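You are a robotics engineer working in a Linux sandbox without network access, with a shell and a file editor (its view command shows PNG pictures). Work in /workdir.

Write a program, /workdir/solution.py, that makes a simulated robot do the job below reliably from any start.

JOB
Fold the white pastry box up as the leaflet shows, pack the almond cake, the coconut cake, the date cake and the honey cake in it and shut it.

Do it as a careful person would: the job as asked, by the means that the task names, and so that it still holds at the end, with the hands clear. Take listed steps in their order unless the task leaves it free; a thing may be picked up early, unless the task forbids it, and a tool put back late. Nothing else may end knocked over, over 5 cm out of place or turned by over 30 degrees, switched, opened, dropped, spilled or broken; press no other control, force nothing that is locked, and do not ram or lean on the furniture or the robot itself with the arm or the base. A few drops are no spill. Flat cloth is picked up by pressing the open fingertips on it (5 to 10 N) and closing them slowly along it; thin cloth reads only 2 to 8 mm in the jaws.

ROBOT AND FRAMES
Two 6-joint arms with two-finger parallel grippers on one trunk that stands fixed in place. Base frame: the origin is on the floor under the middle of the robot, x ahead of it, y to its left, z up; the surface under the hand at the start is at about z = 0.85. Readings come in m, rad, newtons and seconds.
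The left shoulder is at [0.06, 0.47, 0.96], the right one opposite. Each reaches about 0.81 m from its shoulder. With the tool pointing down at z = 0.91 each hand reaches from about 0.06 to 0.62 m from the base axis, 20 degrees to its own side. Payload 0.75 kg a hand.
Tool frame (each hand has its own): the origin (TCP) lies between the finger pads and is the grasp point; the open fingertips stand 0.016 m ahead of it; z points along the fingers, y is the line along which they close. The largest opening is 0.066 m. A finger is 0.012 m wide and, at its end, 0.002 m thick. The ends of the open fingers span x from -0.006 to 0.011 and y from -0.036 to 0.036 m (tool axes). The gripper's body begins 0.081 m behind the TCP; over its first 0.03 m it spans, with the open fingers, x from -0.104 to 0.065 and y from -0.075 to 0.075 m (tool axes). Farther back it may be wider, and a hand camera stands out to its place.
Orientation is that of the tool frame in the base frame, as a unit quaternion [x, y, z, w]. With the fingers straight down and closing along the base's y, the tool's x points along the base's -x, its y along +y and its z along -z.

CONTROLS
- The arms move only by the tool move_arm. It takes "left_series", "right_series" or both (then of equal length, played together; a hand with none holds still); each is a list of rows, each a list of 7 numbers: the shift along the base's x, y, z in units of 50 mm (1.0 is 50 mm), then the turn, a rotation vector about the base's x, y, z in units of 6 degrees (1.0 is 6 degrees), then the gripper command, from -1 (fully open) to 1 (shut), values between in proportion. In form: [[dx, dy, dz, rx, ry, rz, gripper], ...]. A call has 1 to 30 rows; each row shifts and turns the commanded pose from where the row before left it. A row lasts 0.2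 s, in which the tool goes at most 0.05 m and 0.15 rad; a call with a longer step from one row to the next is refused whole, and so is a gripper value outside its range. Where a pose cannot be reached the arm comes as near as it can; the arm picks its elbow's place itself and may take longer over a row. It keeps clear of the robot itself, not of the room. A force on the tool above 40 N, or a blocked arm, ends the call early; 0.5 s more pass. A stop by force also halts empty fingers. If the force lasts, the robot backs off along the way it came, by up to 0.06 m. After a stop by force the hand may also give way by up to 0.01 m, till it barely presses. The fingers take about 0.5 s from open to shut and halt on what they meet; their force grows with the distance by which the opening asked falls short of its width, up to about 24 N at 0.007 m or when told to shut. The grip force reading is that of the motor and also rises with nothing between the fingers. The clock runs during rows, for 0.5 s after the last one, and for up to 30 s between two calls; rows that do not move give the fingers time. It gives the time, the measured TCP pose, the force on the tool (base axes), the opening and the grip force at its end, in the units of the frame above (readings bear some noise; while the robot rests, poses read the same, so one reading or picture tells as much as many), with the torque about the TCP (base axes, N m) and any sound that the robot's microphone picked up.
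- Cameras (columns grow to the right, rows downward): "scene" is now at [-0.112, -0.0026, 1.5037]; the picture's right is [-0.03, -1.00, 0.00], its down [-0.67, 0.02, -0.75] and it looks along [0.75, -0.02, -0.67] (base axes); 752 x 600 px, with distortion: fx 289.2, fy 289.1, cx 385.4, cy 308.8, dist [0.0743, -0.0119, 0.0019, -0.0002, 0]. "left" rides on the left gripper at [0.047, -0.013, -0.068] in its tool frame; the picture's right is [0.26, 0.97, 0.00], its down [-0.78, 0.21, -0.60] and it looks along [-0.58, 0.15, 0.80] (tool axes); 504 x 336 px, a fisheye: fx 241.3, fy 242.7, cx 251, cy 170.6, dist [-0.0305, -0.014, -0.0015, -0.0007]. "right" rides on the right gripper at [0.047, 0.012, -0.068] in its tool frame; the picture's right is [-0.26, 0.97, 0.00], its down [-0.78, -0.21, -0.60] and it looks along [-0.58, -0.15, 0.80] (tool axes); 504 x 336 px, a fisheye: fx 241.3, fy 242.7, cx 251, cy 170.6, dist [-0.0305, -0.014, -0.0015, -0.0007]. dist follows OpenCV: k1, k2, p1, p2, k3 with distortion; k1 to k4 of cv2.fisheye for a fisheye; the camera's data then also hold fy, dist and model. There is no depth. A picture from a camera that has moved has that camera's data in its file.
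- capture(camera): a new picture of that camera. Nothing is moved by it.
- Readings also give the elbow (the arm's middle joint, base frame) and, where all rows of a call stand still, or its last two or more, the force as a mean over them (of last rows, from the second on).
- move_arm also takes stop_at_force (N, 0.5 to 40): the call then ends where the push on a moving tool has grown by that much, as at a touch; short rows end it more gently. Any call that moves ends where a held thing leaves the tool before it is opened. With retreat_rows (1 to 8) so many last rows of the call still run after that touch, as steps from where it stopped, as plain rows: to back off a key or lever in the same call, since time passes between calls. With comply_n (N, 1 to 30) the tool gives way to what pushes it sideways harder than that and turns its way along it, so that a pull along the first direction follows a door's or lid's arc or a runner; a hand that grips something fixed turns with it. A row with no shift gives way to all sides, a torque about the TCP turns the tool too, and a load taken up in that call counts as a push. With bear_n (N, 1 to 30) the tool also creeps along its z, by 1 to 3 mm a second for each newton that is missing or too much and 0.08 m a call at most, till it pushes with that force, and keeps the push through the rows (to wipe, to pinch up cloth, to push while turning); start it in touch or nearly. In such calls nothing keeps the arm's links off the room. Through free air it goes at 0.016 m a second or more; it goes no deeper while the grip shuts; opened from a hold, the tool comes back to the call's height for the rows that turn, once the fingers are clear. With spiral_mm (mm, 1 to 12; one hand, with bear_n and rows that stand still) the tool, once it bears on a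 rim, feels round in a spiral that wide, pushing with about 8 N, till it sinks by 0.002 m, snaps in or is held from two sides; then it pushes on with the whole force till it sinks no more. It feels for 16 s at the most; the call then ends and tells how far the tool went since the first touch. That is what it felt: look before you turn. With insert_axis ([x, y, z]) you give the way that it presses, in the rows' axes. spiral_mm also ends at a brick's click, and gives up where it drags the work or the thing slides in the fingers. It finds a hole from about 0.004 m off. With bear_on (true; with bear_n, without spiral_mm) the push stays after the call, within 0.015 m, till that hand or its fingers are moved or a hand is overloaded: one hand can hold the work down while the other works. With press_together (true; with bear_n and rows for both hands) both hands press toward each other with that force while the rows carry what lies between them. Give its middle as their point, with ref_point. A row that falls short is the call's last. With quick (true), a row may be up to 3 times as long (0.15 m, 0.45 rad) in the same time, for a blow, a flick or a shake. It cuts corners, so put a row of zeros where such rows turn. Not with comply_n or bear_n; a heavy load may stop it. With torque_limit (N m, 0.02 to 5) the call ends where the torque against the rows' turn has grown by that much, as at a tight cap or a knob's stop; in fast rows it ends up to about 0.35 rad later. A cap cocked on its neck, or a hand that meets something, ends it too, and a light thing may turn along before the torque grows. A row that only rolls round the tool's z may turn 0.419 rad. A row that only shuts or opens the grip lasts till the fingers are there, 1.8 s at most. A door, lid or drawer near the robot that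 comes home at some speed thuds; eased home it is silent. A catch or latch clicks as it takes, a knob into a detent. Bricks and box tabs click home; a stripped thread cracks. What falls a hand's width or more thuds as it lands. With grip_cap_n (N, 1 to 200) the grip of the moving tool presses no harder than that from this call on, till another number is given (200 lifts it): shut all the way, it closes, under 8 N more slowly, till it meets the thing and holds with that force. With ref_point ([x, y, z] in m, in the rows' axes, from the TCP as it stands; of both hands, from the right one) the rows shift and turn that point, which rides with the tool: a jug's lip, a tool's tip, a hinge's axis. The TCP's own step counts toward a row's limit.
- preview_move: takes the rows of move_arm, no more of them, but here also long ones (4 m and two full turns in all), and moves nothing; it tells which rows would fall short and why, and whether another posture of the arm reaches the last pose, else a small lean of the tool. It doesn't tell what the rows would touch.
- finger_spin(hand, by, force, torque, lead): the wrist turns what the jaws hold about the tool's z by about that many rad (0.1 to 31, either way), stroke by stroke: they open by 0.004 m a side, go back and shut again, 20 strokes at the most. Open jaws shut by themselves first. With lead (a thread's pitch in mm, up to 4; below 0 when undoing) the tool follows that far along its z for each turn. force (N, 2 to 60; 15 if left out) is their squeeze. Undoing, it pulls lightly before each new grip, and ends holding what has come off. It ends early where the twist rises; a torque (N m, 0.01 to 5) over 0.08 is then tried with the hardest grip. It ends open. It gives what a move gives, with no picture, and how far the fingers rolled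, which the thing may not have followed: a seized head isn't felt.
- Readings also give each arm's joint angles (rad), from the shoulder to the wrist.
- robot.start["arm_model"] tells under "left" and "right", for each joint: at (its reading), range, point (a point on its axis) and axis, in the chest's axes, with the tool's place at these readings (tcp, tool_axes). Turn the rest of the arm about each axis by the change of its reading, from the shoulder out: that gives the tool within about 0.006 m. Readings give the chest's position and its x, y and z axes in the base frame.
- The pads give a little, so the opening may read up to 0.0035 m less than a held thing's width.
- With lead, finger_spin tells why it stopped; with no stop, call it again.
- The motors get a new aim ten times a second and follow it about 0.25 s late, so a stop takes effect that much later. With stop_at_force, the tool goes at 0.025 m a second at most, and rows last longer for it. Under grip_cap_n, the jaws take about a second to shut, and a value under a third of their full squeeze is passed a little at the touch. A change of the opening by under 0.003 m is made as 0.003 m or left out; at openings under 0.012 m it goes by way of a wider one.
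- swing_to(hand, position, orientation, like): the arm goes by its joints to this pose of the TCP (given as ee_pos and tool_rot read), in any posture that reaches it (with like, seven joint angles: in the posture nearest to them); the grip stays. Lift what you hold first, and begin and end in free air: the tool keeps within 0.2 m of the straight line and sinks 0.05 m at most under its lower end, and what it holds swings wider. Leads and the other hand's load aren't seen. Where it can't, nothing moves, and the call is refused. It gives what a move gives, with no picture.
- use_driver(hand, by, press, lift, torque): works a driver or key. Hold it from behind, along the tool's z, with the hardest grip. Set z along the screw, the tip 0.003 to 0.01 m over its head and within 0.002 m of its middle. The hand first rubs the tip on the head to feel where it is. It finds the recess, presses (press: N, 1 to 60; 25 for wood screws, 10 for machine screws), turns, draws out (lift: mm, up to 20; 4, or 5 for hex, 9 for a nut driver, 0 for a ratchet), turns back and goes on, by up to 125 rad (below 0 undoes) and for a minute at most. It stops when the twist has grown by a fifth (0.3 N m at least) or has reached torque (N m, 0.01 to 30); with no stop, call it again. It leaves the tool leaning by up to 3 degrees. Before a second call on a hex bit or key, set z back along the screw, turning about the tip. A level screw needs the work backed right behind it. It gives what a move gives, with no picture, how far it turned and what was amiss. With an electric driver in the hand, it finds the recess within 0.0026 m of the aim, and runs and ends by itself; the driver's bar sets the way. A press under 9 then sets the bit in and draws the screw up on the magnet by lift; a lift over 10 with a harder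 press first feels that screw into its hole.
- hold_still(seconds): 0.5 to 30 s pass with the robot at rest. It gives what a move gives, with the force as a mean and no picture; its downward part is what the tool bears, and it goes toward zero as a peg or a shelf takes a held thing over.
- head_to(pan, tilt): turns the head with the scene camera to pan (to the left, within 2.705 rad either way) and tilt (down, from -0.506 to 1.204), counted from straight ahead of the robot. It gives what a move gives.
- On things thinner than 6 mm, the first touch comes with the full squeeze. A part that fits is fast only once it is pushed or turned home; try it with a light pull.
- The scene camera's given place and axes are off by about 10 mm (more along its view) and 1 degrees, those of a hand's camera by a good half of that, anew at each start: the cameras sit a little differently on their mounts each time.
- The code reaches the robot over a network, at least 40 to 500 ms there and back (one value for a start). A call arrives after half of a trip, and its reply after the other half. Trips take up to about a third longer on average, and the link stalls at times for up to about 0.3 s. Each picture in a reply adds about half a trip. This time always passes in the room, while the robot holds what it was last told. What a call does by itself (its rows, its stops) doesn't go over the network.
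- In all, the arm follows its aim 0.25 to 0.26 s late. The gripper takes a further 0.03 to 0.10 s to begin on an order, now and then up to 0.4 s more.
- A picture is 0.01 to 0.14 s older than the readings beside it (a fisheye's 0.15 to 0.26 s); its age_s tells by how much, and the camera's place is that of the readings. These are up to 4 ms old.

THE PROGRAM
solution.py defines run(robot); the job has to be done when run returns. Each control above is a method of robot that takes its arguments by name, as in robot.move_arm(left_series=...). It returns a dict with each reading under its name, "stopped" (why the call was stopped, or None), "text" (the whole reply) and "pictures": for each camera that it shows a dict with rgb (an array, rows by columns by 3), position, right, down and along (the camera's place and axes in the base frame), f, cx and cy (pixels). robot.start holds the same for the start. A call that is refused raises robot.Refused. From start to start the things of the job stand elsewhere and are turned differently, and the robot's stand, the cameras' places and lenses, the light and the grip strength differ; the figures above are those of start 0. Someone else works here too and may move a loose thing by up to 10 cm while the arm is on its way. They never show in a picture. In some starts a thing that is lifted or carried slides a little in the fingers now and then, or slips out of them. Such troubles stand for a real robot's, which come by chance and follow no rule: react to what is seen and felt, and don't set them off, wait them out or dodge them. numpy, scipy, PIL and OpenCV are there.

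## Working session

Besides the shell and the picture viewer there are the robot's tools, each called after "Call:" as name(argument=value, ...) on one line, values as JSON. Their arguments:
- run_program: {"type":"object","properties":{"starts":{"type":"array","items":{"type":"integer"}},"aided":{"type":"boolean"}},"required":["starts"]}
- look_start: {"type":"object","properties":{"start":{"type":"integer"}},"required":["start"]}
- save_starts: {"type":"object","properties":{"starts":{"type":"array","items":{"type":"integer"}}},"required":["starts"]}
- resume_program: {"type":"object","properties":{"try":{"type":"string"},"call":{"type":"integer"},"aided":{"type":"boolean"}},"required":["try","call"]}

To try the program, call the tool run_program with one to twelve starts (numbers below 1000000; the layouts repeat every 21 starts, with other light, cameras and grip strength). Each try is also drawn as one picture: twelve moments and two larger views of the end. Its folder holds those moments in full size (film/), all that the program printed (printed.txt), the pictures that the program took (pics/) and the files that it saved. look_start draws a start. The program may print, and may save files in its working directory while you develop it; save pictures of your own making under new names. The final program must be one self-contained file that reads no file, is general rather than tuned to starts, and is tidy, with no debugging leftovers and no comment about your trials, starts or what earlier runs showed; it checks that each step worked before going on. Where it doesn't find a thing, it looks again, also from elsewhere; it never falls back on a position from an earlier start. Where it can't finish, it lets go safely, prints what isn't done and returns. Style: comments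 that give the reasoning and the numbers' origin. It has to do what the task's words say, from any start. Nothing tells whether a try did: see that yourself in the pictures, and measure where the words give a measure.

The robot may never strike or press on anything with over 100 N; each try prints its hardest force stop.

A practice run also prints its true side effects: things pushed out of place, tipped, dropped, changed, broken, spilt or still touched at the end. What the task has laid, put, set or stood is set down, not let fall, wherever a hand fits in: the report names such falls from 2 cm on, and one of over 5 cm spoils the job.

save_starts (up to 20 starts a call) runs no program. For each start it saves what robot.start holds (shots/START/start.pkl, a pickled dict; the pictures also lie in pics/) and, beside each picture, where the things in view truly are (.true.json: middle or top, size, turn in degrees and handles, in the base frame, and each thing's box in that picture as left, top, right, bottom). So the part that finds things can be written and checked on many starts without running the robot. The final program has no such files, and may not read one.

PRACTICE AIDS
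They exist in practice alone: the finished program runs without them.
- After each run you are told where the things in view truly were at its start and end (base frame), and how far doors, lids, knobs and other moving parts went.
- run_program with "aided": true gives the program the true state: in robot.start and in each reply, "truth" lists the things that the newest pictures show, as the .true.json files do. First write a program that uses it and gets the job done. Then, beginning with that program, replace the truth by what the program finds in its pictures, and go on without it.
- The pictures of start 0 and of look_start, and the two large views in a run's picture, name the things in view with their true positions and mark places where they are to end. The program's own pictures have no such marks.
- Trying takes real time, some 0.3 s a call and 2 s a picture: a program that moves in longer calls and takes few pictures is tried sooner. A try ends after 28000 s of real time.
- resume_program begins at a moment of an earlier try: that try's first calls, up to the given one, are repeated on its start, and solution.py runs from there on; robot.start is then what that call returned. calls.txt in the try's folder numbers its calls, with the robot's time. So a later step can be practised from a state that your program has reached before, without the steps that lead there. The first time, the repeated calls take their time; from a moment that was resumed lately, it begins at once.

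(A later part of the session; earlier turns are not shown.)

View /workdir/v/leaf.png

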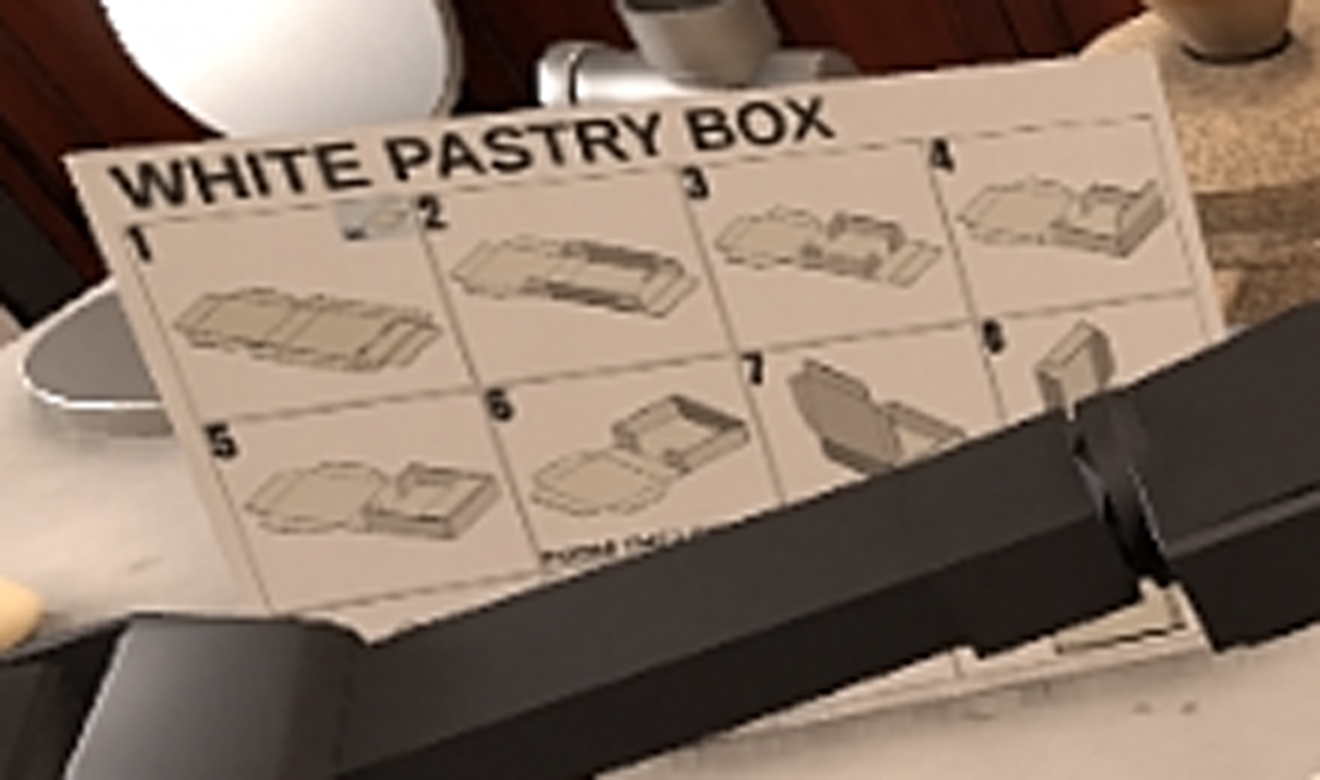

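View /workdir/v/m0.png

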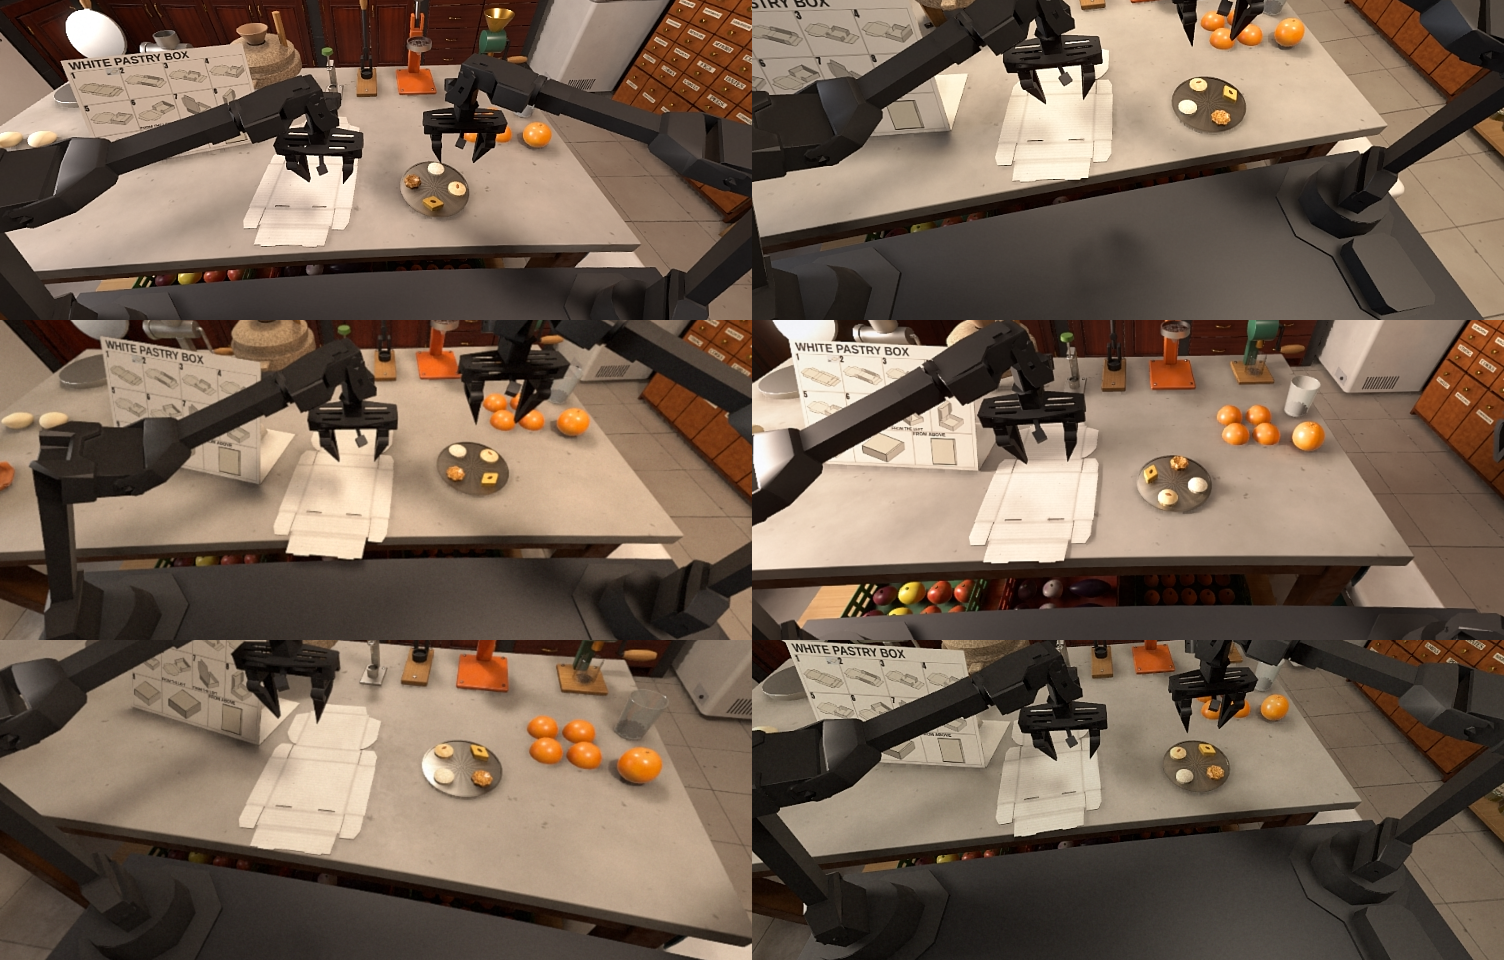

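View /workdir/v/m6.png

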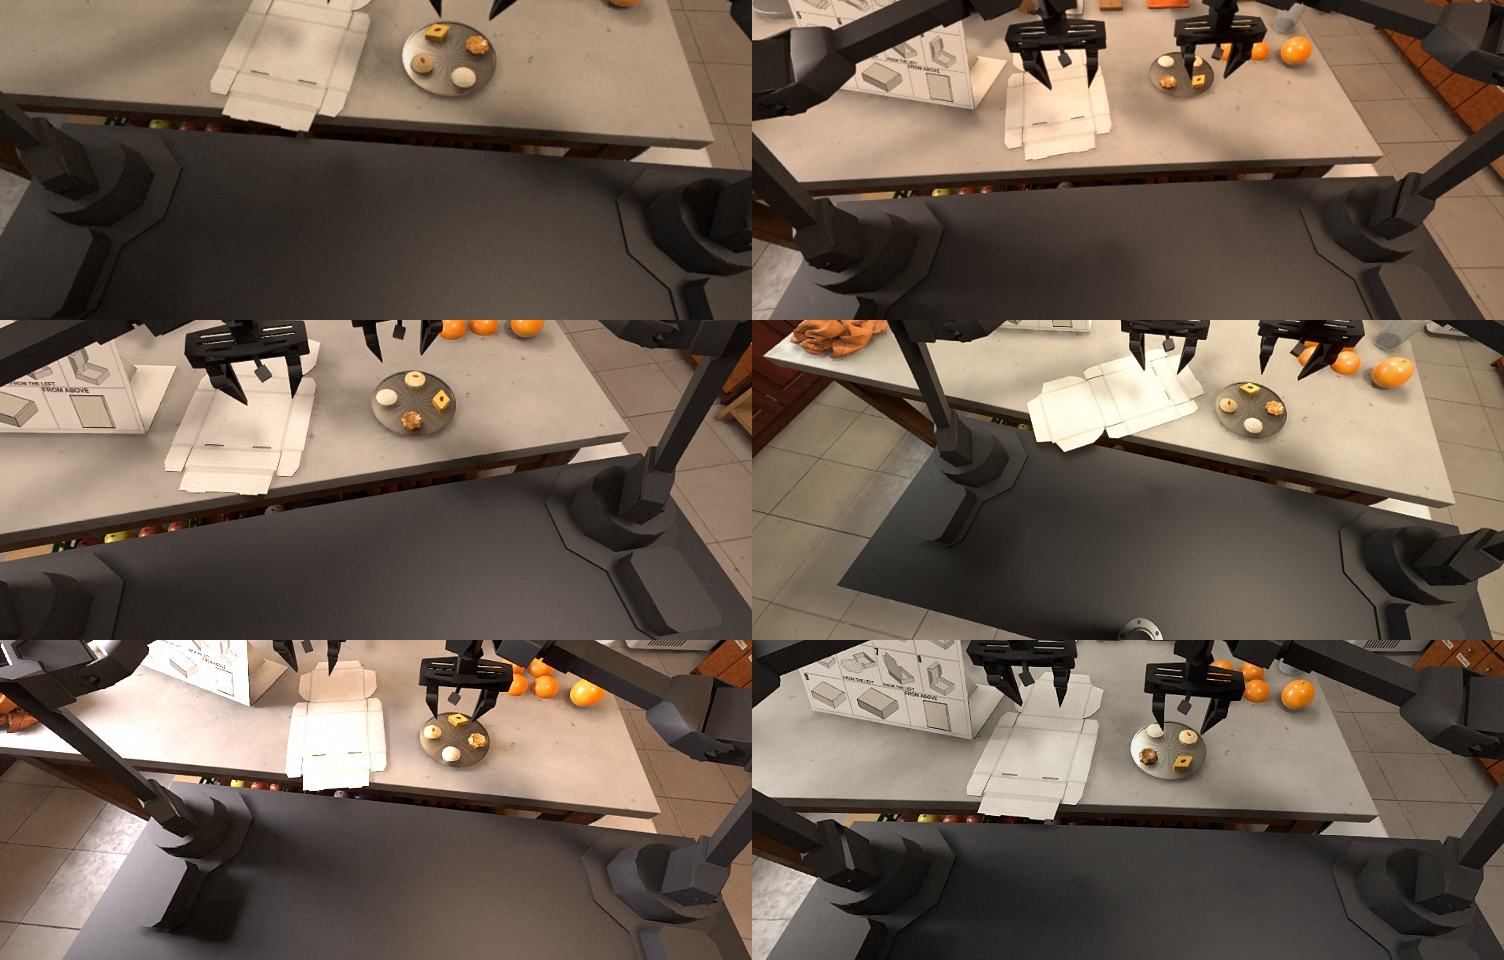

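View /workdir/v/m12.png

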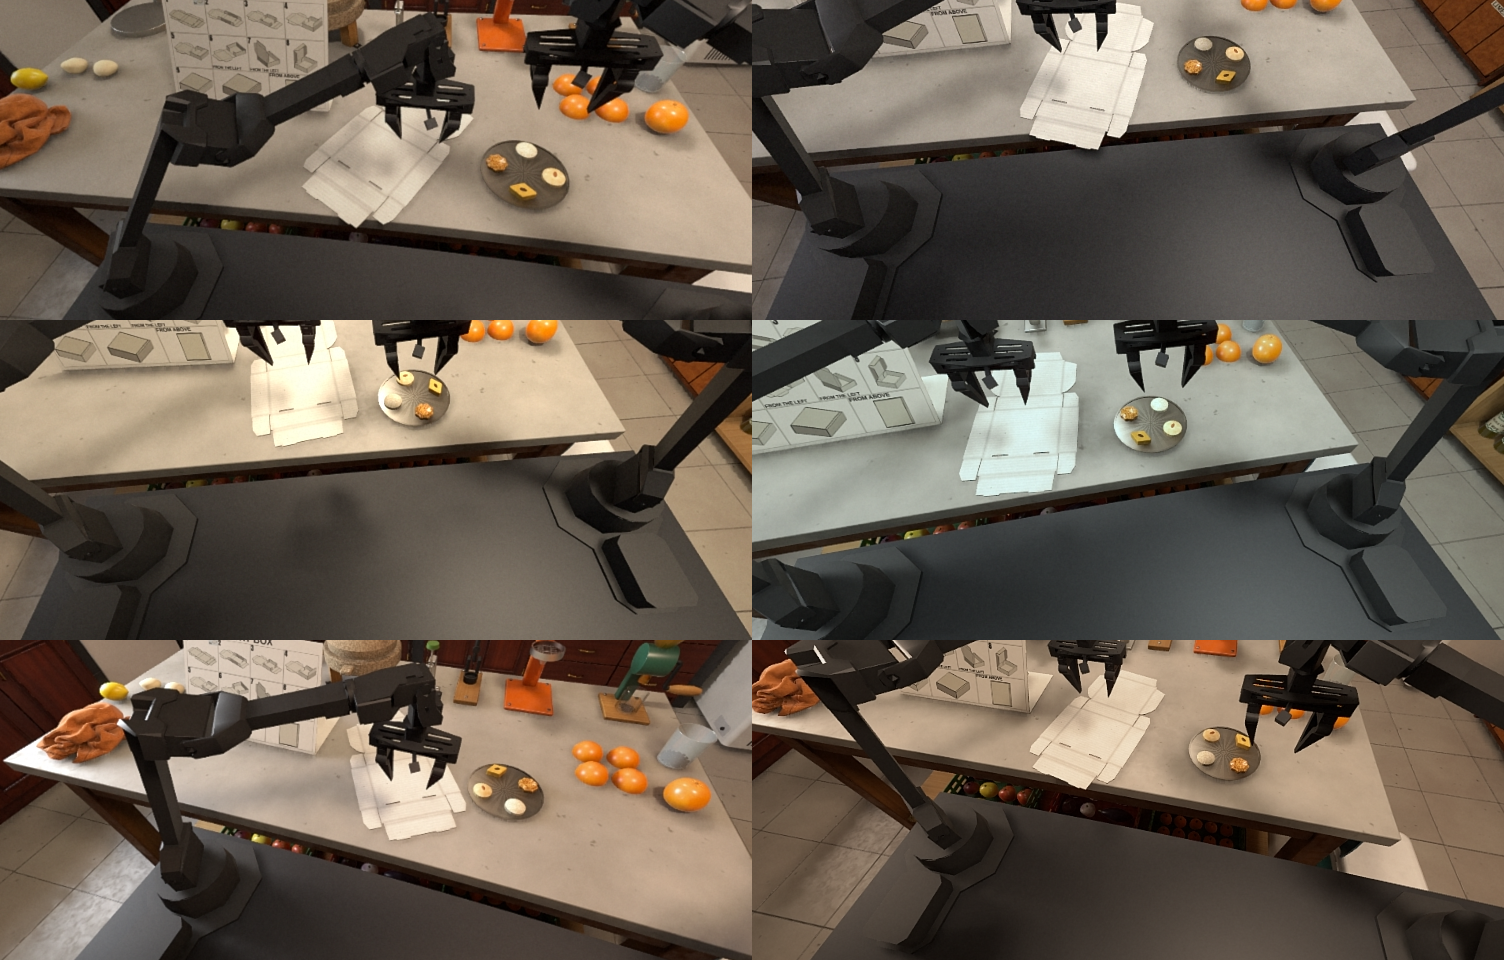

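View /workdir/v/m18.png

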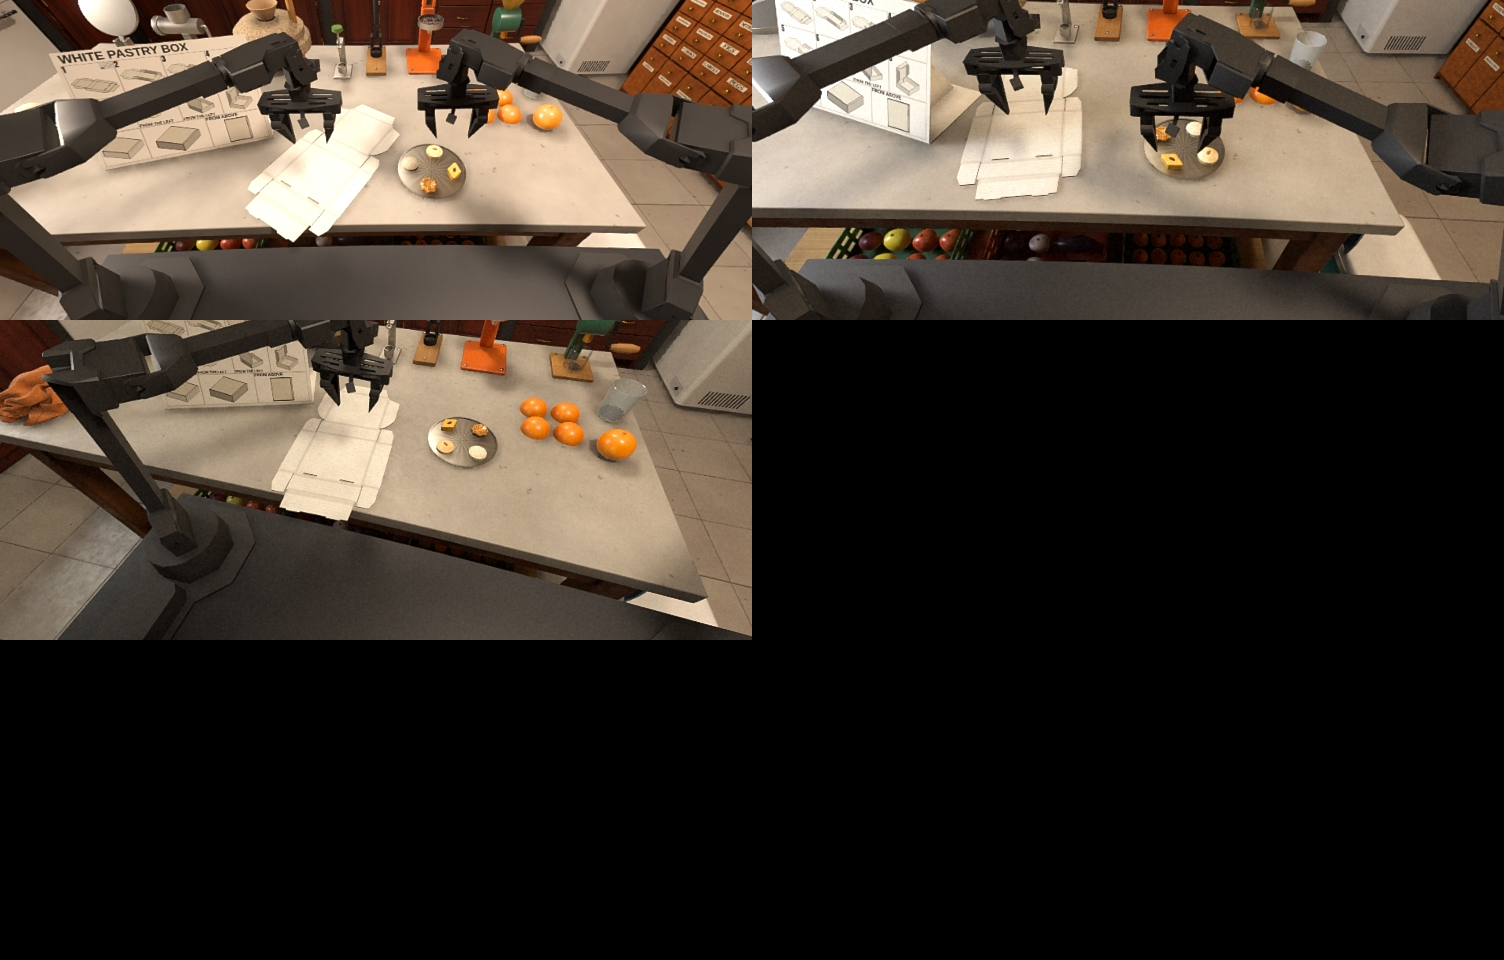

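```bash
cd /workdir; python3 -c "
import json,numpy as np
from collections import defaultdict
acc=defaultdict(list)
for s in range(21):
    t={}
    for c in ['scene','left','right']:
        for th in json.load(open(f'shots/{s}/pics/000_{c}.true.json'))['things']: t[th['name']]=th
    b=t['white pastry box']; c=np.array(b['centre']); 
    p1=np.array(t['white pastry box back wall']['pivot']) if 'white pastry box back wall' in t else None
    a=np.radians(b['yaw']); R=np.array([[np.cos(a),-np.sin(a),0],[np.sin(a),np.cos(a),0],[0,0,1]])
    for n,th in t.items():
        if 'pivot' in th:
            acc[n].append(np.r_[(np.array(th['centre'])-c)@R,(np.array(th['pivot'])-c)@R,np.array(th['axis'])@R,((np.array(th['handles'][0])-c)@R if 'handles' in th else [0,0,0]),th['now'],th['shut_open']])
np.set_printoptions(precision=4,suppress=True,linewidth=200)
for n,v in acc.items(): print(n[17:].ljust(18),len(v),np.mean(v,0))
"
python3 - <<'E'
import pickle,numpy as np
for s in range(21):
    d=pickle.load(open(f'/workdir/shots/{s}/start.pkl','rb'))
    p=d['pictures']['scene']
    print(s,d['left_ee_pos'],d['right_ee_pos'],d['head pan, tilt'],p['position'],p['f'],d['chest position'],d['arm_model']['left']['point'][1],d['pictures']['left']['f'], d['left_opening'])
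E
```

```text
right front ear    20 [ 0.1089 -0.1017  0.      0.1097 -0.0732  0.     -0.9999  0.0013  0.      0.1046 -0.1239  0.      0.     90.      0.    ]
wall top           21 [-0.0003 -0.125   0.     -0.0002 -0.1214  0.     -0.9998  0.0014  0.      0.      0.      0.      0.     90.      0.    ]
inner wall         21 [-0.0002 -0.1506  0.     -0.0001 -0.1283  0.     -0.9998  0.0014  0.     -0.0001 -0.1645  0.      0.     90.      0.    ]
front wall         21 [-0.0001 -0.0992  0.      0.     -0.0764  0.     -0.9998  0.0014  0.      0.      0.      0.      0.     90.      0.    ]
right side         21 [ 0.1092  0.0001  0.      0.0864  0.0001  0.     -0.0014 -0.9998  0.      0.      0.      0.      0.     90.      0.    ]
left front ear     20 [-0.1091 -0.1018  0.     -0.1099 -0.073   0.     -0.9995  0.0013  0.     -0.1    -0.1239  0.      0.     90.      0.    ]
right back ear     18 [ 0.1089  0.0986  0.      0.1097  0.0731  0.      1.     -0.0017  0.      0.1047  0.1177  0.      0.     90.      0.    ]
left side          21 [-0.1091  0.0002  0.     -0.0866  0.0002  0.      0.0014  0.9998  0.      0.      0.      0.      0.     90.      0.    ]
back wall          21 [-0.0001  0.0994  0.     -0.      0.0768  0.      0.9998 -0.0014  0.      0.      0.      0.      0.     90.      0.    ]
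left back ear      7 [-0.1088  0.0988  0.     -0.1097  0.0732  0.      0.9979 -0.0028  0.     -0.0997  0.1177  0.      0.     90.      0.    ]
left lid wing      1 [-0.0984  0.1959  0.     -0.0821  0.193   0.      0.0034  0.9986  0.     -0.111   0.2059  0.      0.     90.      0.    ]
right lid wing     1 [ 0.1005  0.1957  0.      0.0832  0.1935  0.     -0.0028 -1.005   0.      0.1119  0.206   0.      0.     90.      0.    ]
0 [0.2711, 0.1022, 1.0553] [0.3093, -0.1717, 1.0566] [-0.028, 0.728] [-0.112  -0.0026  1.5037] 289.2 [-0.0, 0.0, 0.9599] [0.06, 0.47, 0.0] 241.3 0.066
1 [0.2877, 0.0327, 1.0528] [0.2718, -0.2269, 1.1516] [-0.201, 0.934] [-0.1261 -0.0164  1.4854] 332.1 [0.0, -0.0001, 0.9599] [0.06, 0.47, 0.0] 241.3 0.0659
2 [0.2862, 0.0417, 1.0539] [0.2917, -0.2017, 1.1411] [-0.007, 0.808] [-1.1630e-01 -7.0000e-04  1.4963e+00] 304.0 [-0.0001, -0.0, 0.96] [0.06, 0.47, 0.0] 241.3 0.066
3 [0.3138, 0.1647, 1.1113] [0.3529, -0.6847, 1.0466] [-0.016, 0.756] [-1.1340e-01 -1.4000e-03  1.5011e+00] 356.3 [0.0, -0.0001, 0.9599] [0.06, 0.47, 0.0] 241.3 0.066
4 [0.3306, 0.2569, 1.1189] [0.3764, -0.648, 1.0487] [0.183, 0.808] [-0.1179  0.0165  1.4963] 365.8 [0.0002, -0.0001, 0.96] [0.06, 0.47, 0.0] 241.3 0.0661
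5 [0.2774, 0.0837, 1.054] [0.3007, -0.1867, 1.0879] [-0.105, 0.899] [-0.1225 -0.0088  1.4883] 291.1 [-0.0001, -0.0, 0.9599] [0.06, 0.47, 0.0] 241.3 0.066
6 [0.3177, 0.1552, 1.0553] [0.2756, -0.0852, 1.0831] [0.066, 1.084] [-0.1359  0.0046  1.4738] 389.2 [-0.0, -0.0, 0.9601] [0.06, 0.47, 0.0] 241.3 0.066
7 [0.2748, 0.0918, 1.0794] [0.3089, -0.1733, 1.0554] [-0.051, 0.934] [-0.1245 -0.0041  1.4854] 304.9 [-0.0, -0.0001, 0.9602] [0.06, 0.47, 0.0] 241.3 0.0659
8 [0.2764, 0.0865, 1.0546] [0.3268, -0.1325, 1.0552] [-0.169, 0.986] [-0.1294 -0.0134  1.4811] 367.6 [0.0, 0.0001, 0.9599] [0.06, 0.47, 0.0] 241.3 0.0659
9 [0.2804, 0.073, 1.0555] [0.319, -0.1523, 1.0564] [0.244, 1.08] [-0.1376  0.0174  1.4741] 274.2 [-0.0001, 0.0001, 0.9599] [0.06, 0.47, 0.0] 241.3 0.0659
10 [0.3508, 0.2275, 1.0828] [0.2822, -0.0619, 1.0537] [0.126, 1.03] [-0.1321  0.0095  1.4778] 286.9 [0.0, 0.0, 0.9601] [0.06, 0.47, 0.0] 241.3 0.0659
11 [0.2984, 0.1919, 1.0912] [0.2804, -0.0697, 1.0542] [0.033, 0.965] [-0.1266  0.0026  1.4829] 319.0 [0.0, -0.0001, 0.96] [0.06, 0.47, 0.0] 241.3 0.0659
12 [0.2881, 0.0177, 1.0531] [0.2931, -0.1988, 1.145] [0.131, 0.834] [-0.1187  0.0116  1.494 ] 352.4 [-0.0, -0.0001, 0.96] [0.06, 0.47, 0.0] 241.3 0.066
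13 [0.2842, 0.0532, 1.0544] [0.367, -0.3865, 1.127] [-0.11, 1.066] [-0.1347 -0.008   1.4751] 309.1 [-0.0001, 0.0, 0.96] [0.06, 0.47, 0.0] 241.3 0.066
14 [0.3255, 0.1383, 1.0544] [0.2725, -0.095, 1.0542] [-0.086, 1.037] [-0.1322 -0.0065  1.4773] 291.3 [-0.0002, 0.0001, 0.96] [0.06, 0.47, 0.0] 241.3 0.0659
15 [0.3161, 0.1594, 1.0553] [0.2622, -0.1225, 1.1019] [-0.178, 0.953] [-0.127  -0.0144  1.4837] 318.1 [-0.0001, -0.0, 0.9601] [0.06, 0.47, 0.0] 241.3 0.0659
16 [0.2729, 0.0977, 1.0544] [0.3243, -0.7187, 1.0443] [0.278, 0.792] [-0.1189  0.025   1.4977] 326.8 [-0.0, -0.0001, 0.96] [0.06, 0.47, 0.0] 241.3 0.066
17 [0.3876, 0.2449, 1.0548] [0.2666, -0.112, 1.0898] [0.22, 0.901] [-0.1242  0.0185  1.4881] 303.6 [-0.0, 0.0, 0.9599] [0.06, 0.47, 0.0] 241.3 0.066
18 [0.3181, 0.1557, 1.0551] [0.3238, -0.1403, 1.055] [-0.002, 0.773] [-1.1430e-01 -2.0000e-04  1.4995e+00] 286.3 [0.0001, -0.0, 0.96] [0.06, 0.47, 0.0] 241.3 0.0659
19 [0.3609, 0.211, 1.0555] [0.2836, -0.05, 1.0539] [0.037, 0.794] [-0.1156  0.0034  1.4975] 374.3 [0.0001, -0.0001, 0.9601] [0.06, 0.47, 0.0] 241.3 0.0659
20 [0.3572, 0.2173, 1.0558] [0.3738, -0.6522, 1.0429] [0.262, 0.855] [-0.1222  0.0227  1.4921] 314.3 [-0.0, -0.0001, 0.9599] [0.06, 0.47, 0.0] 241.3 0.066
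```

```bash
mkdir -p /workdir/dev && cd /workdir/dev && cat > cam.py <<'E'
import numpy as np, cv2, json
def load(path):
    p=json.load(open(path.replace('.png','.json')))
    p['rgb']=cv2.imread(path)[:,:,::-1].copy()
    return p
def Rc(p): return np.array([p['right'],p['down'],p['along']]).T
def proj(p,X):
    X=np.atleast_2d(X); c=(X-np.array(p['position']))@Rc(p)
    d=p['dist']
    if p['model']=='fisheye':
        r=np.hypot(c[:,0],c[:,1])+1e-12; th=np.arctan2(r,c[:,2])
        td=th*(1+d[0]*th**2+d[1]*th**4+d[2]*th**6+d[3]*th**8)
        x,y=c[:,0]/r*td,c[:,1]/r*td
    else:
        a,b=c[:,0]/c[:,2],c[:,1]/c[:,2]; r2=a*a+b*b
        k=1+d[0]*r2+d[1]*r2**2+d[4]*r2**3
        x=a*k+2*d[2]*a*b+d[3]*(r2+2*a*a); y=b*k+d[2]*(r2+2*b*b)+2*d[3]*a*b
    return np.c_[p['f']*x+p['cx'],p['fy']*y+p['cy']]
def ray(p,uv):
    uv=np.atleast_2d(np.array(uv,float)); K=np.array([[p['f'],0,p['cx']],[0,p['fy'],p['cy']],[0,0,1]])
    if p['model']=='fisheye':
        n=cv2.fisheye.undistortPoints(uv[:,None],K,np.array(p['dist'],float))[:,0]
    else: n=cv2.undistortPoints(uv[:,None],K,np.array(p['dist'],float))[:,0]
    d=np.c_[n,np.ones(len(n))]@Rc(p).T
    return d/np.linalg.norm(d,axis=1)[:,None]
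def onz(p,uv,z=0.85):
    d=ray(p,uv); o=np.array(p['position']); return o+d*((z-o[2])/d[:,2])[:,None]
def plane_view(p,o,ex,ey,w,h,res):
    """o top-left corner; ex to the right; ey down."""
    u,v=np.meshgrid(np.arange(int(w/res)),np.arange(int(h/res)))
    X=np.array(o)+u.reshape(-1,1)*res*np.array(ex)+v.reshape(-1,1)*res*np.array(ey)
    m=proj(p,X).astype(np.float32).reshape(u.shape+(2,))
    return cv2.remap(p['rgb'],m[...,0],m[...,1],cv2.INTER_CUBIC)
E
python3 - <<'E'
import sys; sys.path.insert(0,'/workdir/dev')
from cam import *
p=load('/workdir/shots/0/pics/000_scene.png')
print(onz(p,[[254,323],[170,334],[95,345]]))
for s in [4,3,8,13]:
    p=load(f'/workdir/shots/{s}/pics/000_scene.png')
    cv2.imwrite(f'/workdir/v/top{s}.png',plane_view(p,[0.9,0.8,0.85],[0,-1,0],[-1,0,0],1.4,0.9,0.002)[:,:,::-1])
cv2.imwrite('/workdir/v/a.png',np.vstack([np.hstack([cv2.imread(f'/workdir/v/top{s}.png') for s in r]) for r in ([4,3],[8,13])]))
E
```

```text
[[0.5650175  0.39602829 0.85      ]
 [0.52635529 0.62563184 0.85      ]
 [0.49135032 0.80465666 0.85      ]]
```

View /workdir/v/a.png

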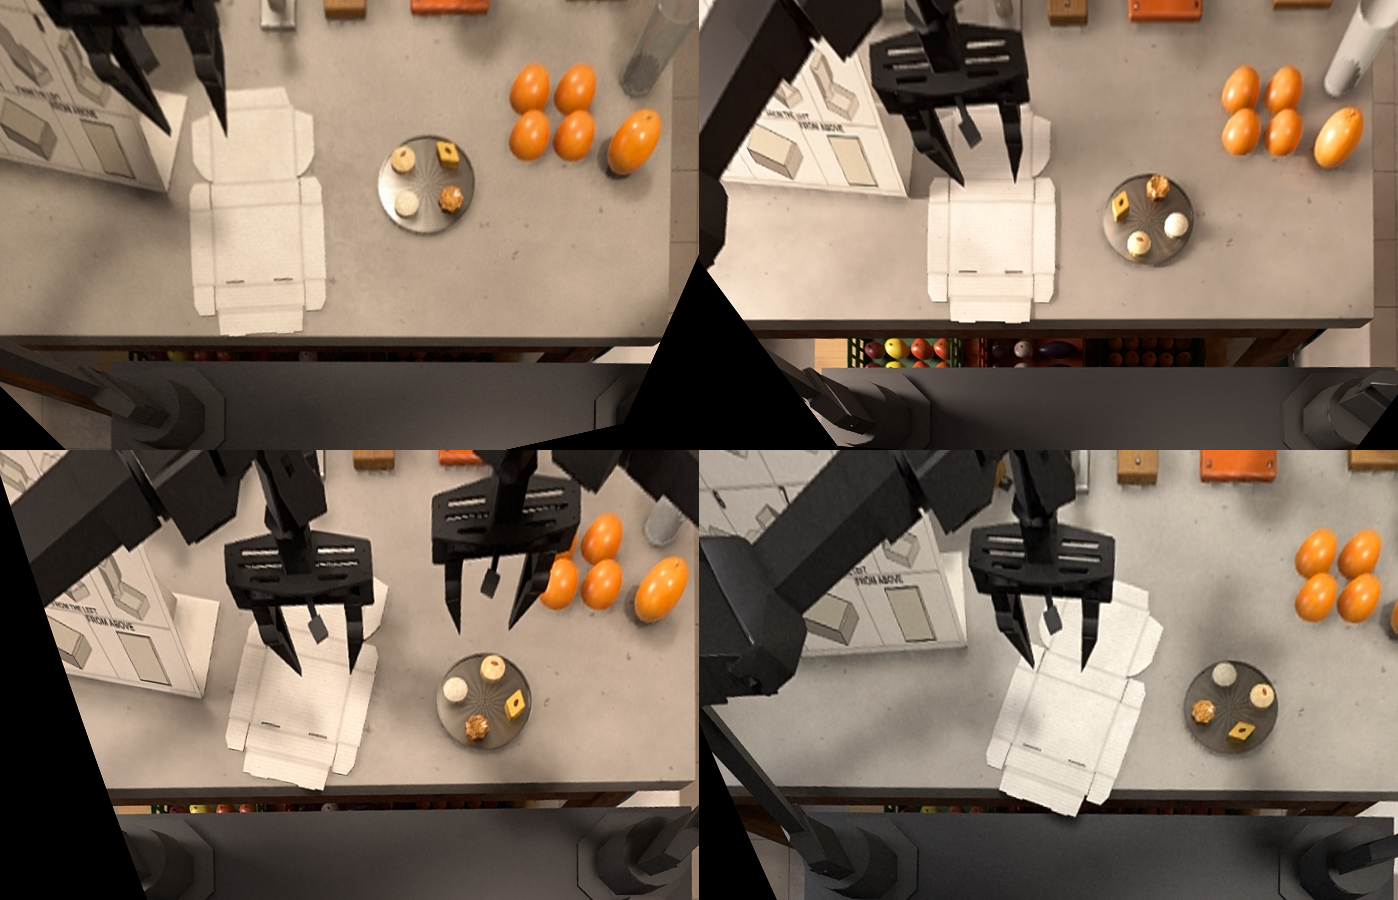

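```bash
cd /workdir && cat > solution.py <<'E'
import numpy as np, pickle
from scipy.spatial.transform import Rotation as Rot
DOWN=Rot.from_quat([0,1,0,0])
def run(robot):
    st=robot.start
    cmd={h:[np.array(st[h+'_ee_pos']),Rot.from_quat(st[h+'_tool_rot']),-1] for h in ('left','right')}
    def go(h,p,R,g=None,v=0.04,w=0.12):
        p=np.array(p,float); p0,R0,g0=cmd[h]; g=g0 if g is None else g
        rv=(R*R0.inv()).as_rotvec(); n=int(max(1,np.ceil(np.linalg.norm(p-p0)/v),np.ceil(np.linalg.norm(rv)/w)))
        rows=[list((p-p0)/n/0.05)+list(rv/n/np.radians(6))+[g]]*n+[[0]*6+[g]]*2
        for i in range(0,len(rows),30):
            r=getattr(robot,'move_arm')(**{h+'_series':[[float(x) for x in row] for row in rows[i:i+30]]})
        cmd[h]=[p,R,g]
        print(h,p,'err',np.round((np.array(r[h+'_ee_pos'])-p)*1000,1),np.round(np.degrees((Rot.from_quat(r[h+'_tool_rot'])*R.inv()).as_rotvec()),2),r[h+'_ft_force'],r['stopped'],list(r['pictures']))
        return r
    r=go('right',[0.3,-0.35,1.1],DOWN)
    print(r['text'])
    print({k:v for k,v in r.items() if k not in('text','pictures')})
    go('left',[0.30,0.19,1.0],DOWN); robot.capture(camera='left')
    go('left',[0.42,0.19,1.0],DOWN); robot.capture(camera='left')
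    go('left',[0.56,0.19,1.0],DOWN); robot.capture(camera='left')
    go('left',[0.36,0.25,1.1],DOWN)
    R=Rot.from_euler('z',10,degrees=True)*Rot.from_euler('y',-60,degrees=True)*DOWN
    go('left',[0.42,0.42,1.1],R)
    for z in (1.13,1.05,0.97):
        for y in ((0.45,0.57,0.69) if z!=1.05 else (0.69,0.57,0.45)):
            go('left',[0.50-(y-0.45)*0.18+(z-0.97)*0.2,y,z],R); robot.capture(camera='left')
    go('left',[0.3,0.6,1.15],R)
    go('left',[0.3,0.3,1.15],DOWN)
    r=robot.capture(camera='scene'); print(r['text'])
E
```

```text
(no output)
```

Call:
run_program(starts=[0], aided=true)

```text
start 0: the program ran to its end; ended at 38 s after 30 calls; force stops 0; side effects: none; picture: runs/003_start0/film.png
truly, at the start (base frame, m): white pastry box middle [0.41, 0.189, 0.851], turned -94.0 degrees; almond cake middle [0.371, -0.217, 0.864], turned -14.0 degrees; white pastry box inside top [0.412, 0.189, 0.853], turned -94.0 degrees; coconut cake middle [0.443, -0.173, 0.864], turned -104.0 degrees; date cake middle [0.327, -0.145, 0.863], turned -104.0 degrees; honey cake middle [0.399, -0.101, 0.863], turned -14.0 degrees; white pastry box right front ear middle [0.301, 0.088, 0.851], turned to -0.0 degrees (shut 90.0, open 0.0); cake salver middle [0.385, -0.159, 0.853], turned -59.0 degrees; white pastry box wall top middle [0.285, 0.198, 0.851], turned to -0.0 degrees (shut 90.0, open 0.0); white pastry box inner wall middle [0.26, 0.2, 0.851], turned to -0.0 degrees (shut 90.0, open 0.0); white pastry box front wall middle [0.311, 0.196, 0.851], turned to -0.0 degrees (shut 90.0, open 0.0); white pastry box right side middle [0.402, 0.08, 0.851], turned to 0.0 degrees (shut 90.0, open 0.0); white pastry box left front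 ear middle [0.316, 0.305, 0.851], turned to -0.0 degrees (shut 90.0, open 0.0); white pastry box right back ear middle [0.5, 0.073, 0.851], turned to 0.0 degrees (shut 90.0, open 0.0); white pastry box left side middle [0.418, 0.298, 0.851], turned to 0.0 degrees (shut 90.0, open 0.0); white pastry box back wall middle [0.509, 0.182, 0.851], turned to -0.0 degrees (shut 90.0, open 0.0)
truly, at the end (base frame, m): white pastry box middle [0.41, 0.189, 0.851], turned -94.0 degrees; almond cake middle [0.371, -0.217, 0.864], turned -14.0 degrees; white pastry box inside top [0.412, 0.189, 0.853], turned -94.0 degrees; coconut cake middle [0.443, -0.173, 0.864], turned -104.0 degrees; date cake middle [0.327, -0.145, 0.863], turned -104.0 degrees; honey cake middle [0.399, -0.101, 0.863], turned -14.0 degrees; white pastry box right front ear middle [0.301, 0.088, 0.851], turned to -0.0 degrees (shut 90.0, open 0.0); white pastry box front wall middle [0.311, 0.196, 0.851], turned to -0.0 degrees (shut 90.0, open 0.0); white pastry box wall top middle [0.285, 0.198, 0.851], turned to -0.0 degrees (shut 90.0, open 0.0); white pastry box inner wall middle [0.26, 0.2, 0.851], turned to -0.0 degrees (shut 90.0, open 0.0); white pastry box right side middle [0.402, 0.08, 0.851], turned to 0.0 degrees (shut 90.0, open 0.0); cake salver middle [0.385, -0.159, 0.853], turned -59.0 degrees; white pastry box left front ear middle [0.316, 0.305, 0.851], turned to -0.0 degrees (shut 90.0, open 0.0); white pastry box left side middle [0.418, 0.298, 0.851], turned to 0.0 degrees (shut 90.0, open 0.0); orange middle [0.551, -0.501, 0.886]; white pastry box right back ear middle [0.5, 0.073, 0.851], turned to 0.0 degrees (shut 90.0, open 0.0)
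truly, parts that move: white pastry box right front ear turns from 90 (shut) to 0 (open) degrees: -0 at the start, -0 to -0 on the way, -0 at the end; white pastry box wall top turns from 90 (shut) to 0 (open) degrees: -0 at the start, -0 to -0 on the way, -0 at the end; white pastry box inner wall turns from 90 (shut) to 0 (open) degrees: -0 at the start, -0 to -0 on the way, -0 at the end; white pastry box front wall turns from 90 (shut) to 0 (open) degrees: -0 at the start, -0 to -0 on the way, -0 at the end; white pastry box right side turns from 90 (shut) to 0 (open) degrees: 0 at the start, 0 to 0 on the way, 0 at the end; white pastry box left front ear turns from 90 (shut) to 0 (open) degrees: -0 at the start, -0 to -0 on the way, -0 at the end; white pastry box right back ear turns from 90 (shut) to 0 (open) degrees: 0 at the start, 0 to 0 on the way, 0 at the end; white pastry box left side turns from 90 (shut) to 0 (open) degrees: 0 at the start, 0 to 0 on the way, 0 at the end
0.0, 0.0]}, {'name': 'white pastry box left front ear', 'centre': [0.316, 0.305, 0.851], 'handles': [[0.294, 0.298, 0.851]], 'moves': 'turns', 'axis': [0.07, 1.0, 0.0], 'pivot': [0.345, 0.304, 0.851], 'now': -0.0, 'shut_open': [90.0, 0.0]}, {'name': 'white pastry box right back ear', 'centre': [0.5, 0.073, 0.851], 'handles': [[0.52, 0.076, 0.851]], 'moves': 'turns', 'axis': [-0.07, -1.0, 0.0], 'pivot': [0.475, 0.074, 0.851], 'now': 0.0, 'shut_open': [90.0, 0.0]}, {'name': 'white pastry box left side', 'centre': [0.418, 0.298, 0.851], 'moves': 'turns', 'axis': [1.0, -0.07, 0.0], 'pivot': [0.416, 0.275, 0.851], 'now': 0.0, 'shut_open': [90.0, 0.0]}, {'name': 'cake salver', 'centre': [0.385, -0.159, 0.853], 'size': [0.186, 0.186, 0.007], 'yaw': -59.0, 'tilt': 0, 'foot_top_z': [0.85, 0.857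]}, {'name': 'white pastry box back wall', 'centre': [0.509, 0.182, 0.851], 'moves': 'turns', 'axis': [-0.07, -1.0, 0.0], 'pivot': [0.486, 0.184, 0.851], 'now': -0.0, 'shut_open': [90.0, 0.0]}]}
left [0.3  0.19 1.  ] err [-2.6  0.3  0.5] [0.   0.34 0.11] [4.7, -5.0, 1.1] None []
left [0.42 0.19 1.  ] err [-5.1  1.9 -1.2] [-0.23  0.46  0.23] [-6.2, 4.0, -2.8] None []
left [0.56 0.19 1.  ] err [-19.8   0.9   0.6] [-0.46  0.46  0.23] [-3.7, 2.6, -1.1] None []
left [0.36 0.25 1.1 ] err [-14.3   0.4   0.1] [-0.46  0.46  0.  ] [5.5, -3.0, 3.5] None []
left [0.42 0.42 1.1 ] err [-18.1  -0.7   4.3] [-0.2   0.32 -1.22] [3.0, -2.4, 3.4] None []
left [0.532 0.45  1.13 ] err [-20.5   1.   -4.9] [-0.38  1.08 -1.02] [-5.6, 1.5, -2.0] None []
left [0.5104 0.57   1.13  ] err [-17.5  -1.5  -2.1] [-1.    0.67 -1.27] [4.7, 1.6, 2.5] None []
left [0.4888 0.69   1.13  ] err [-16.7  -4.   -6.1] [-1.46  0.73 -1.4 ] [-4.0, -4.0, -2.6] None []
left [0.4728 0.69   1.05  ] err [-15.   -2.6   0.9] [-0.84 -0.25 -1.63] [0.4, 0.6, 3.6] None []
left [0.4944 0.57   1.05  ] err [-16.6  -0.1  -3. ] [-0.8   0.68 -1.16] [5.4, 2.9, -0.5] None []
left [0.516 0.45  1.05 ] err [-21.5   1.   -1.2] [-0.26  0.67 -0.71] [-4.7, 2.7, -0.2] None []
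left [0.5  0.45 0.97] err [-18.1   1.5   5.5] [-0.47 -0.27 -0.88] [1.0, 0.6, 3.1] None []
left [0.4784 0.57   0.97  ] err [-10.2 -39.4   1.2] [-0.01  0.5  -1.11] [6.2, -0.2, -0.6] None []
left [0.4568 0.69   0.97  ] err [  10.  -157.4    0.2] [ 0.21  0.87 -1.09] [4.7, 0.0, -1.9] None []
left [0.3  0.6  1.15] err [  11.7 -155.1   -1.8] [ 1.4   0.92 -0.4 ] [1.0, 0.6, -3.8] None []
left [0.3  0.3  1.15] err [  12.1 -158.8    3.4] [ 0.57  0.23 -0.92] [-4.6, 6.9, -5.2] None []
taken
```

```bash
cd /workdir; ls runs/003_start0 runs/003_start0/pics runs/003_start0/film; head -c 2200 runs/003_start0/printed.txt; echo; cat runs/003_start0/calls.txt | cut -c1-200; python3 -c "
import cv2,glob,numpy as np
f=sorted(glob.glob('runs/003_start0/pics/*left.png')); print(f)
ims=[cv2.imread(x)[::-1,::-1] for x in f][-12:]
cv2.imwrite('v/a.png',np.vstack([np.hstack(ims[i:i+3]) for i in range(0,12,3)]))
"
```

```text
runs/003_start0:
calls.txt
film
film.png
pics
printed.txt
solution.py

runs/003_start0/film:
00_0s.png
01_6s.png
02_6s.png
03_13s.png
04_19s.png
05_26s.png
06_26s.png
07_31s.png
08_38s.png
09_38s.png
10_38s.png
11_38s.png

runs/003_start0/pics:
000_left.json
000_left.png
000_right.json
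000_right.png
000_scene.json
000_scene.png
003_left.json
003_left.png
006_left.json
006_left.png
008_left.json
008_left.png
013_left.json
013_left.png
015_left.json
015_left.png
018_left.json
018_left.png
020_left.json
020_left.png
022_left.json
022_left.png
025_left.json
025_left.png
027_left.json
027_left.png
029_left.json
029_left.png
032_left.json
032_left.png
036_scene.json
036_scene.png
right [ 0.3  -0.35  1.1 ] err [3.2 2.4 0.3] [0.46 0.11 0.  ] [4.3, 2.8, 1.2] None []
time: 2.1
left_ee_pos: [0.2705, 0.1027, 1.0556]
left_tool_rot: [0.002, 1.0, 0.011, -0.007]
left_ft_force: [-2.2, 3.2, -2.8]
left_mean force: [-2.0, 3.36, -1.92]
left_moment: [-0.06, -0.07, 0.04]
left_opening: 0.066
left_finger_force: 0.0
left_joint angles: [1.051, 0.241, 0.0, 1.269, 0.002, 1.658, 1.045]
left_elbow: [0.1241, 0.358, 1.237]
right_ee_pos: [0.3032, -0.3476, 1.1003]
right_tool_rot: [0.0, 1.0, 0.004, -0.001]
right_ft_force: [4.3, 2.8, 1.2]
right_mean force: [3.12, 2.44, 1.96]
right_moment: [-0.02, -0.06, -0.14]
right_opening: 0.066
right_finger_force: 0.1
right_joint angles: [0.459, -0.281, 0.0, 1.733, 0.009, 1.688, 0.461]
right_elbow: [0.0371, -0.4809, 1.2652]
right joints allow a turn about the tool's z of: [2.443, -3.491]
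chest position: [-0.0, 0.0, 0.9599]
chest axes: [[1.0, 0.0, 0.0], [0.0, 1.0, 0.0], [0.0, 0.0, 1.0]]
head pan, tilt: [-0.028, 0.728]
{'stopped': None, 'time': 2.1, 'left_ee_pos': [0.2705, 0.1027, 1.0556], 'left_tool_rot': [0.002, 1.0, 0.011, -0.007], 'left_ft_force': [-2.2, 3.2, -2.8], 'left_mean force': [-2.0, 3.36, -1.92], 'left_moment': [-0.06, -0.07, 0.04], 'left_opening': 0.066, 'left_finger_force': 0.0, 'left_joint angles': [1.051, 0.241, 0.0, 1.269, 0.002, 1.658, 1.045], 'left_elbow': [0.1241, 0.358, 1.237], 'right_ee_pos': [0.3032, -0.3476, 1.1003], 'right_tool_rot': [0.0, 1.0, 0.004, -0.001], 'right_ft_force': [4.3, 2.8, 1.2], 'right_mean force': [3.12, 2.44, 1.96], 'right_moment': [-0.02, -0.06, -0.14], 'right_opening': 0.066, 'right_finger_force': 0.1, 'right_joint angles': [0.459, -0.281, 0.0, 1.733, 0.009, 1.688, 0.461], 'right_elbow': [0.0371, -0.4809, 1.2652], "right joints allow a turn about the tool's z of": [2.443, -3.491], 'chest position': [-0.0, 0.0, 0.9599], 'chest axes': [[1.0, 0.0, 0.0], [0.0, 1.0, 0.0], [0.0, 0.0, 1.0]], 'head pan, tilt': [-0.028, 0.728], 'truth': [{'name': 'white pastry box', 'centre': [0.41, 0.189, 0.851], 'size': [0.173, 0.153, 0.003], 'yaw': -94.0, 'tilt': 0, 'foot_top_z': [0.85, 0.853]}, {'name': 'almond cake', 'centre': [0.371, -0.217, 0.864], 'size': [0.046, 0.046, 0.02], 'yaw': -14.0, 'tilt': 0, 'foo
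1 2.1 s move_arm
2 3.8 s move_arm
3 4.0 s capture
4 5.8 s move_arm
5 6.0 s capture
6 7.6 s move_arm
7 7.8 s capture
8 10.4 s move_arm
9 13.3 s move_arm
10 15.0 s move_arm
11 15.2 s capture
12 17.3 s move_arm
13 17.4 s capture
14 19.5 s move_arm
15 19.7 s capture
16 21.5 s move_arm
17 21.6 s capture
18 23.7 s move_arm
19 23.9 s capture
20 26.0 s move_arm
21 26.3 s capture
22 28.1 s move_arm
23 28.3 s capture
24 29.8 s move_arm
25 30.0 s capture
26 31.2 s move_arm
27 31.4 s capture
28 34.8 s move_arm
29 37.7 s move_arm
30 37.9 s capture
['runs/003_start0/pics/000_left.png', 'runs/003_start0/pics/003_left.png', 'runs/003_start0/pics/006_left.png', 'runs/003_start0/pics/008_left.png', 'runs/003_start0/pics/013_left.png', 'runs/003_start0/pics/015_left.png', 'runs/003_start0/pics/018_left.png', 'runs/003_start0/pics/020_left.png', 'runs/003_start0/pics/022_left.png', 'runs/003_start0/pics/025_left.png', 'runs/003_start0/pics/027_left.png', 'runs/003_start0/pics/029_left.png', 'runs/003_start0/pics/032_left.png']
```

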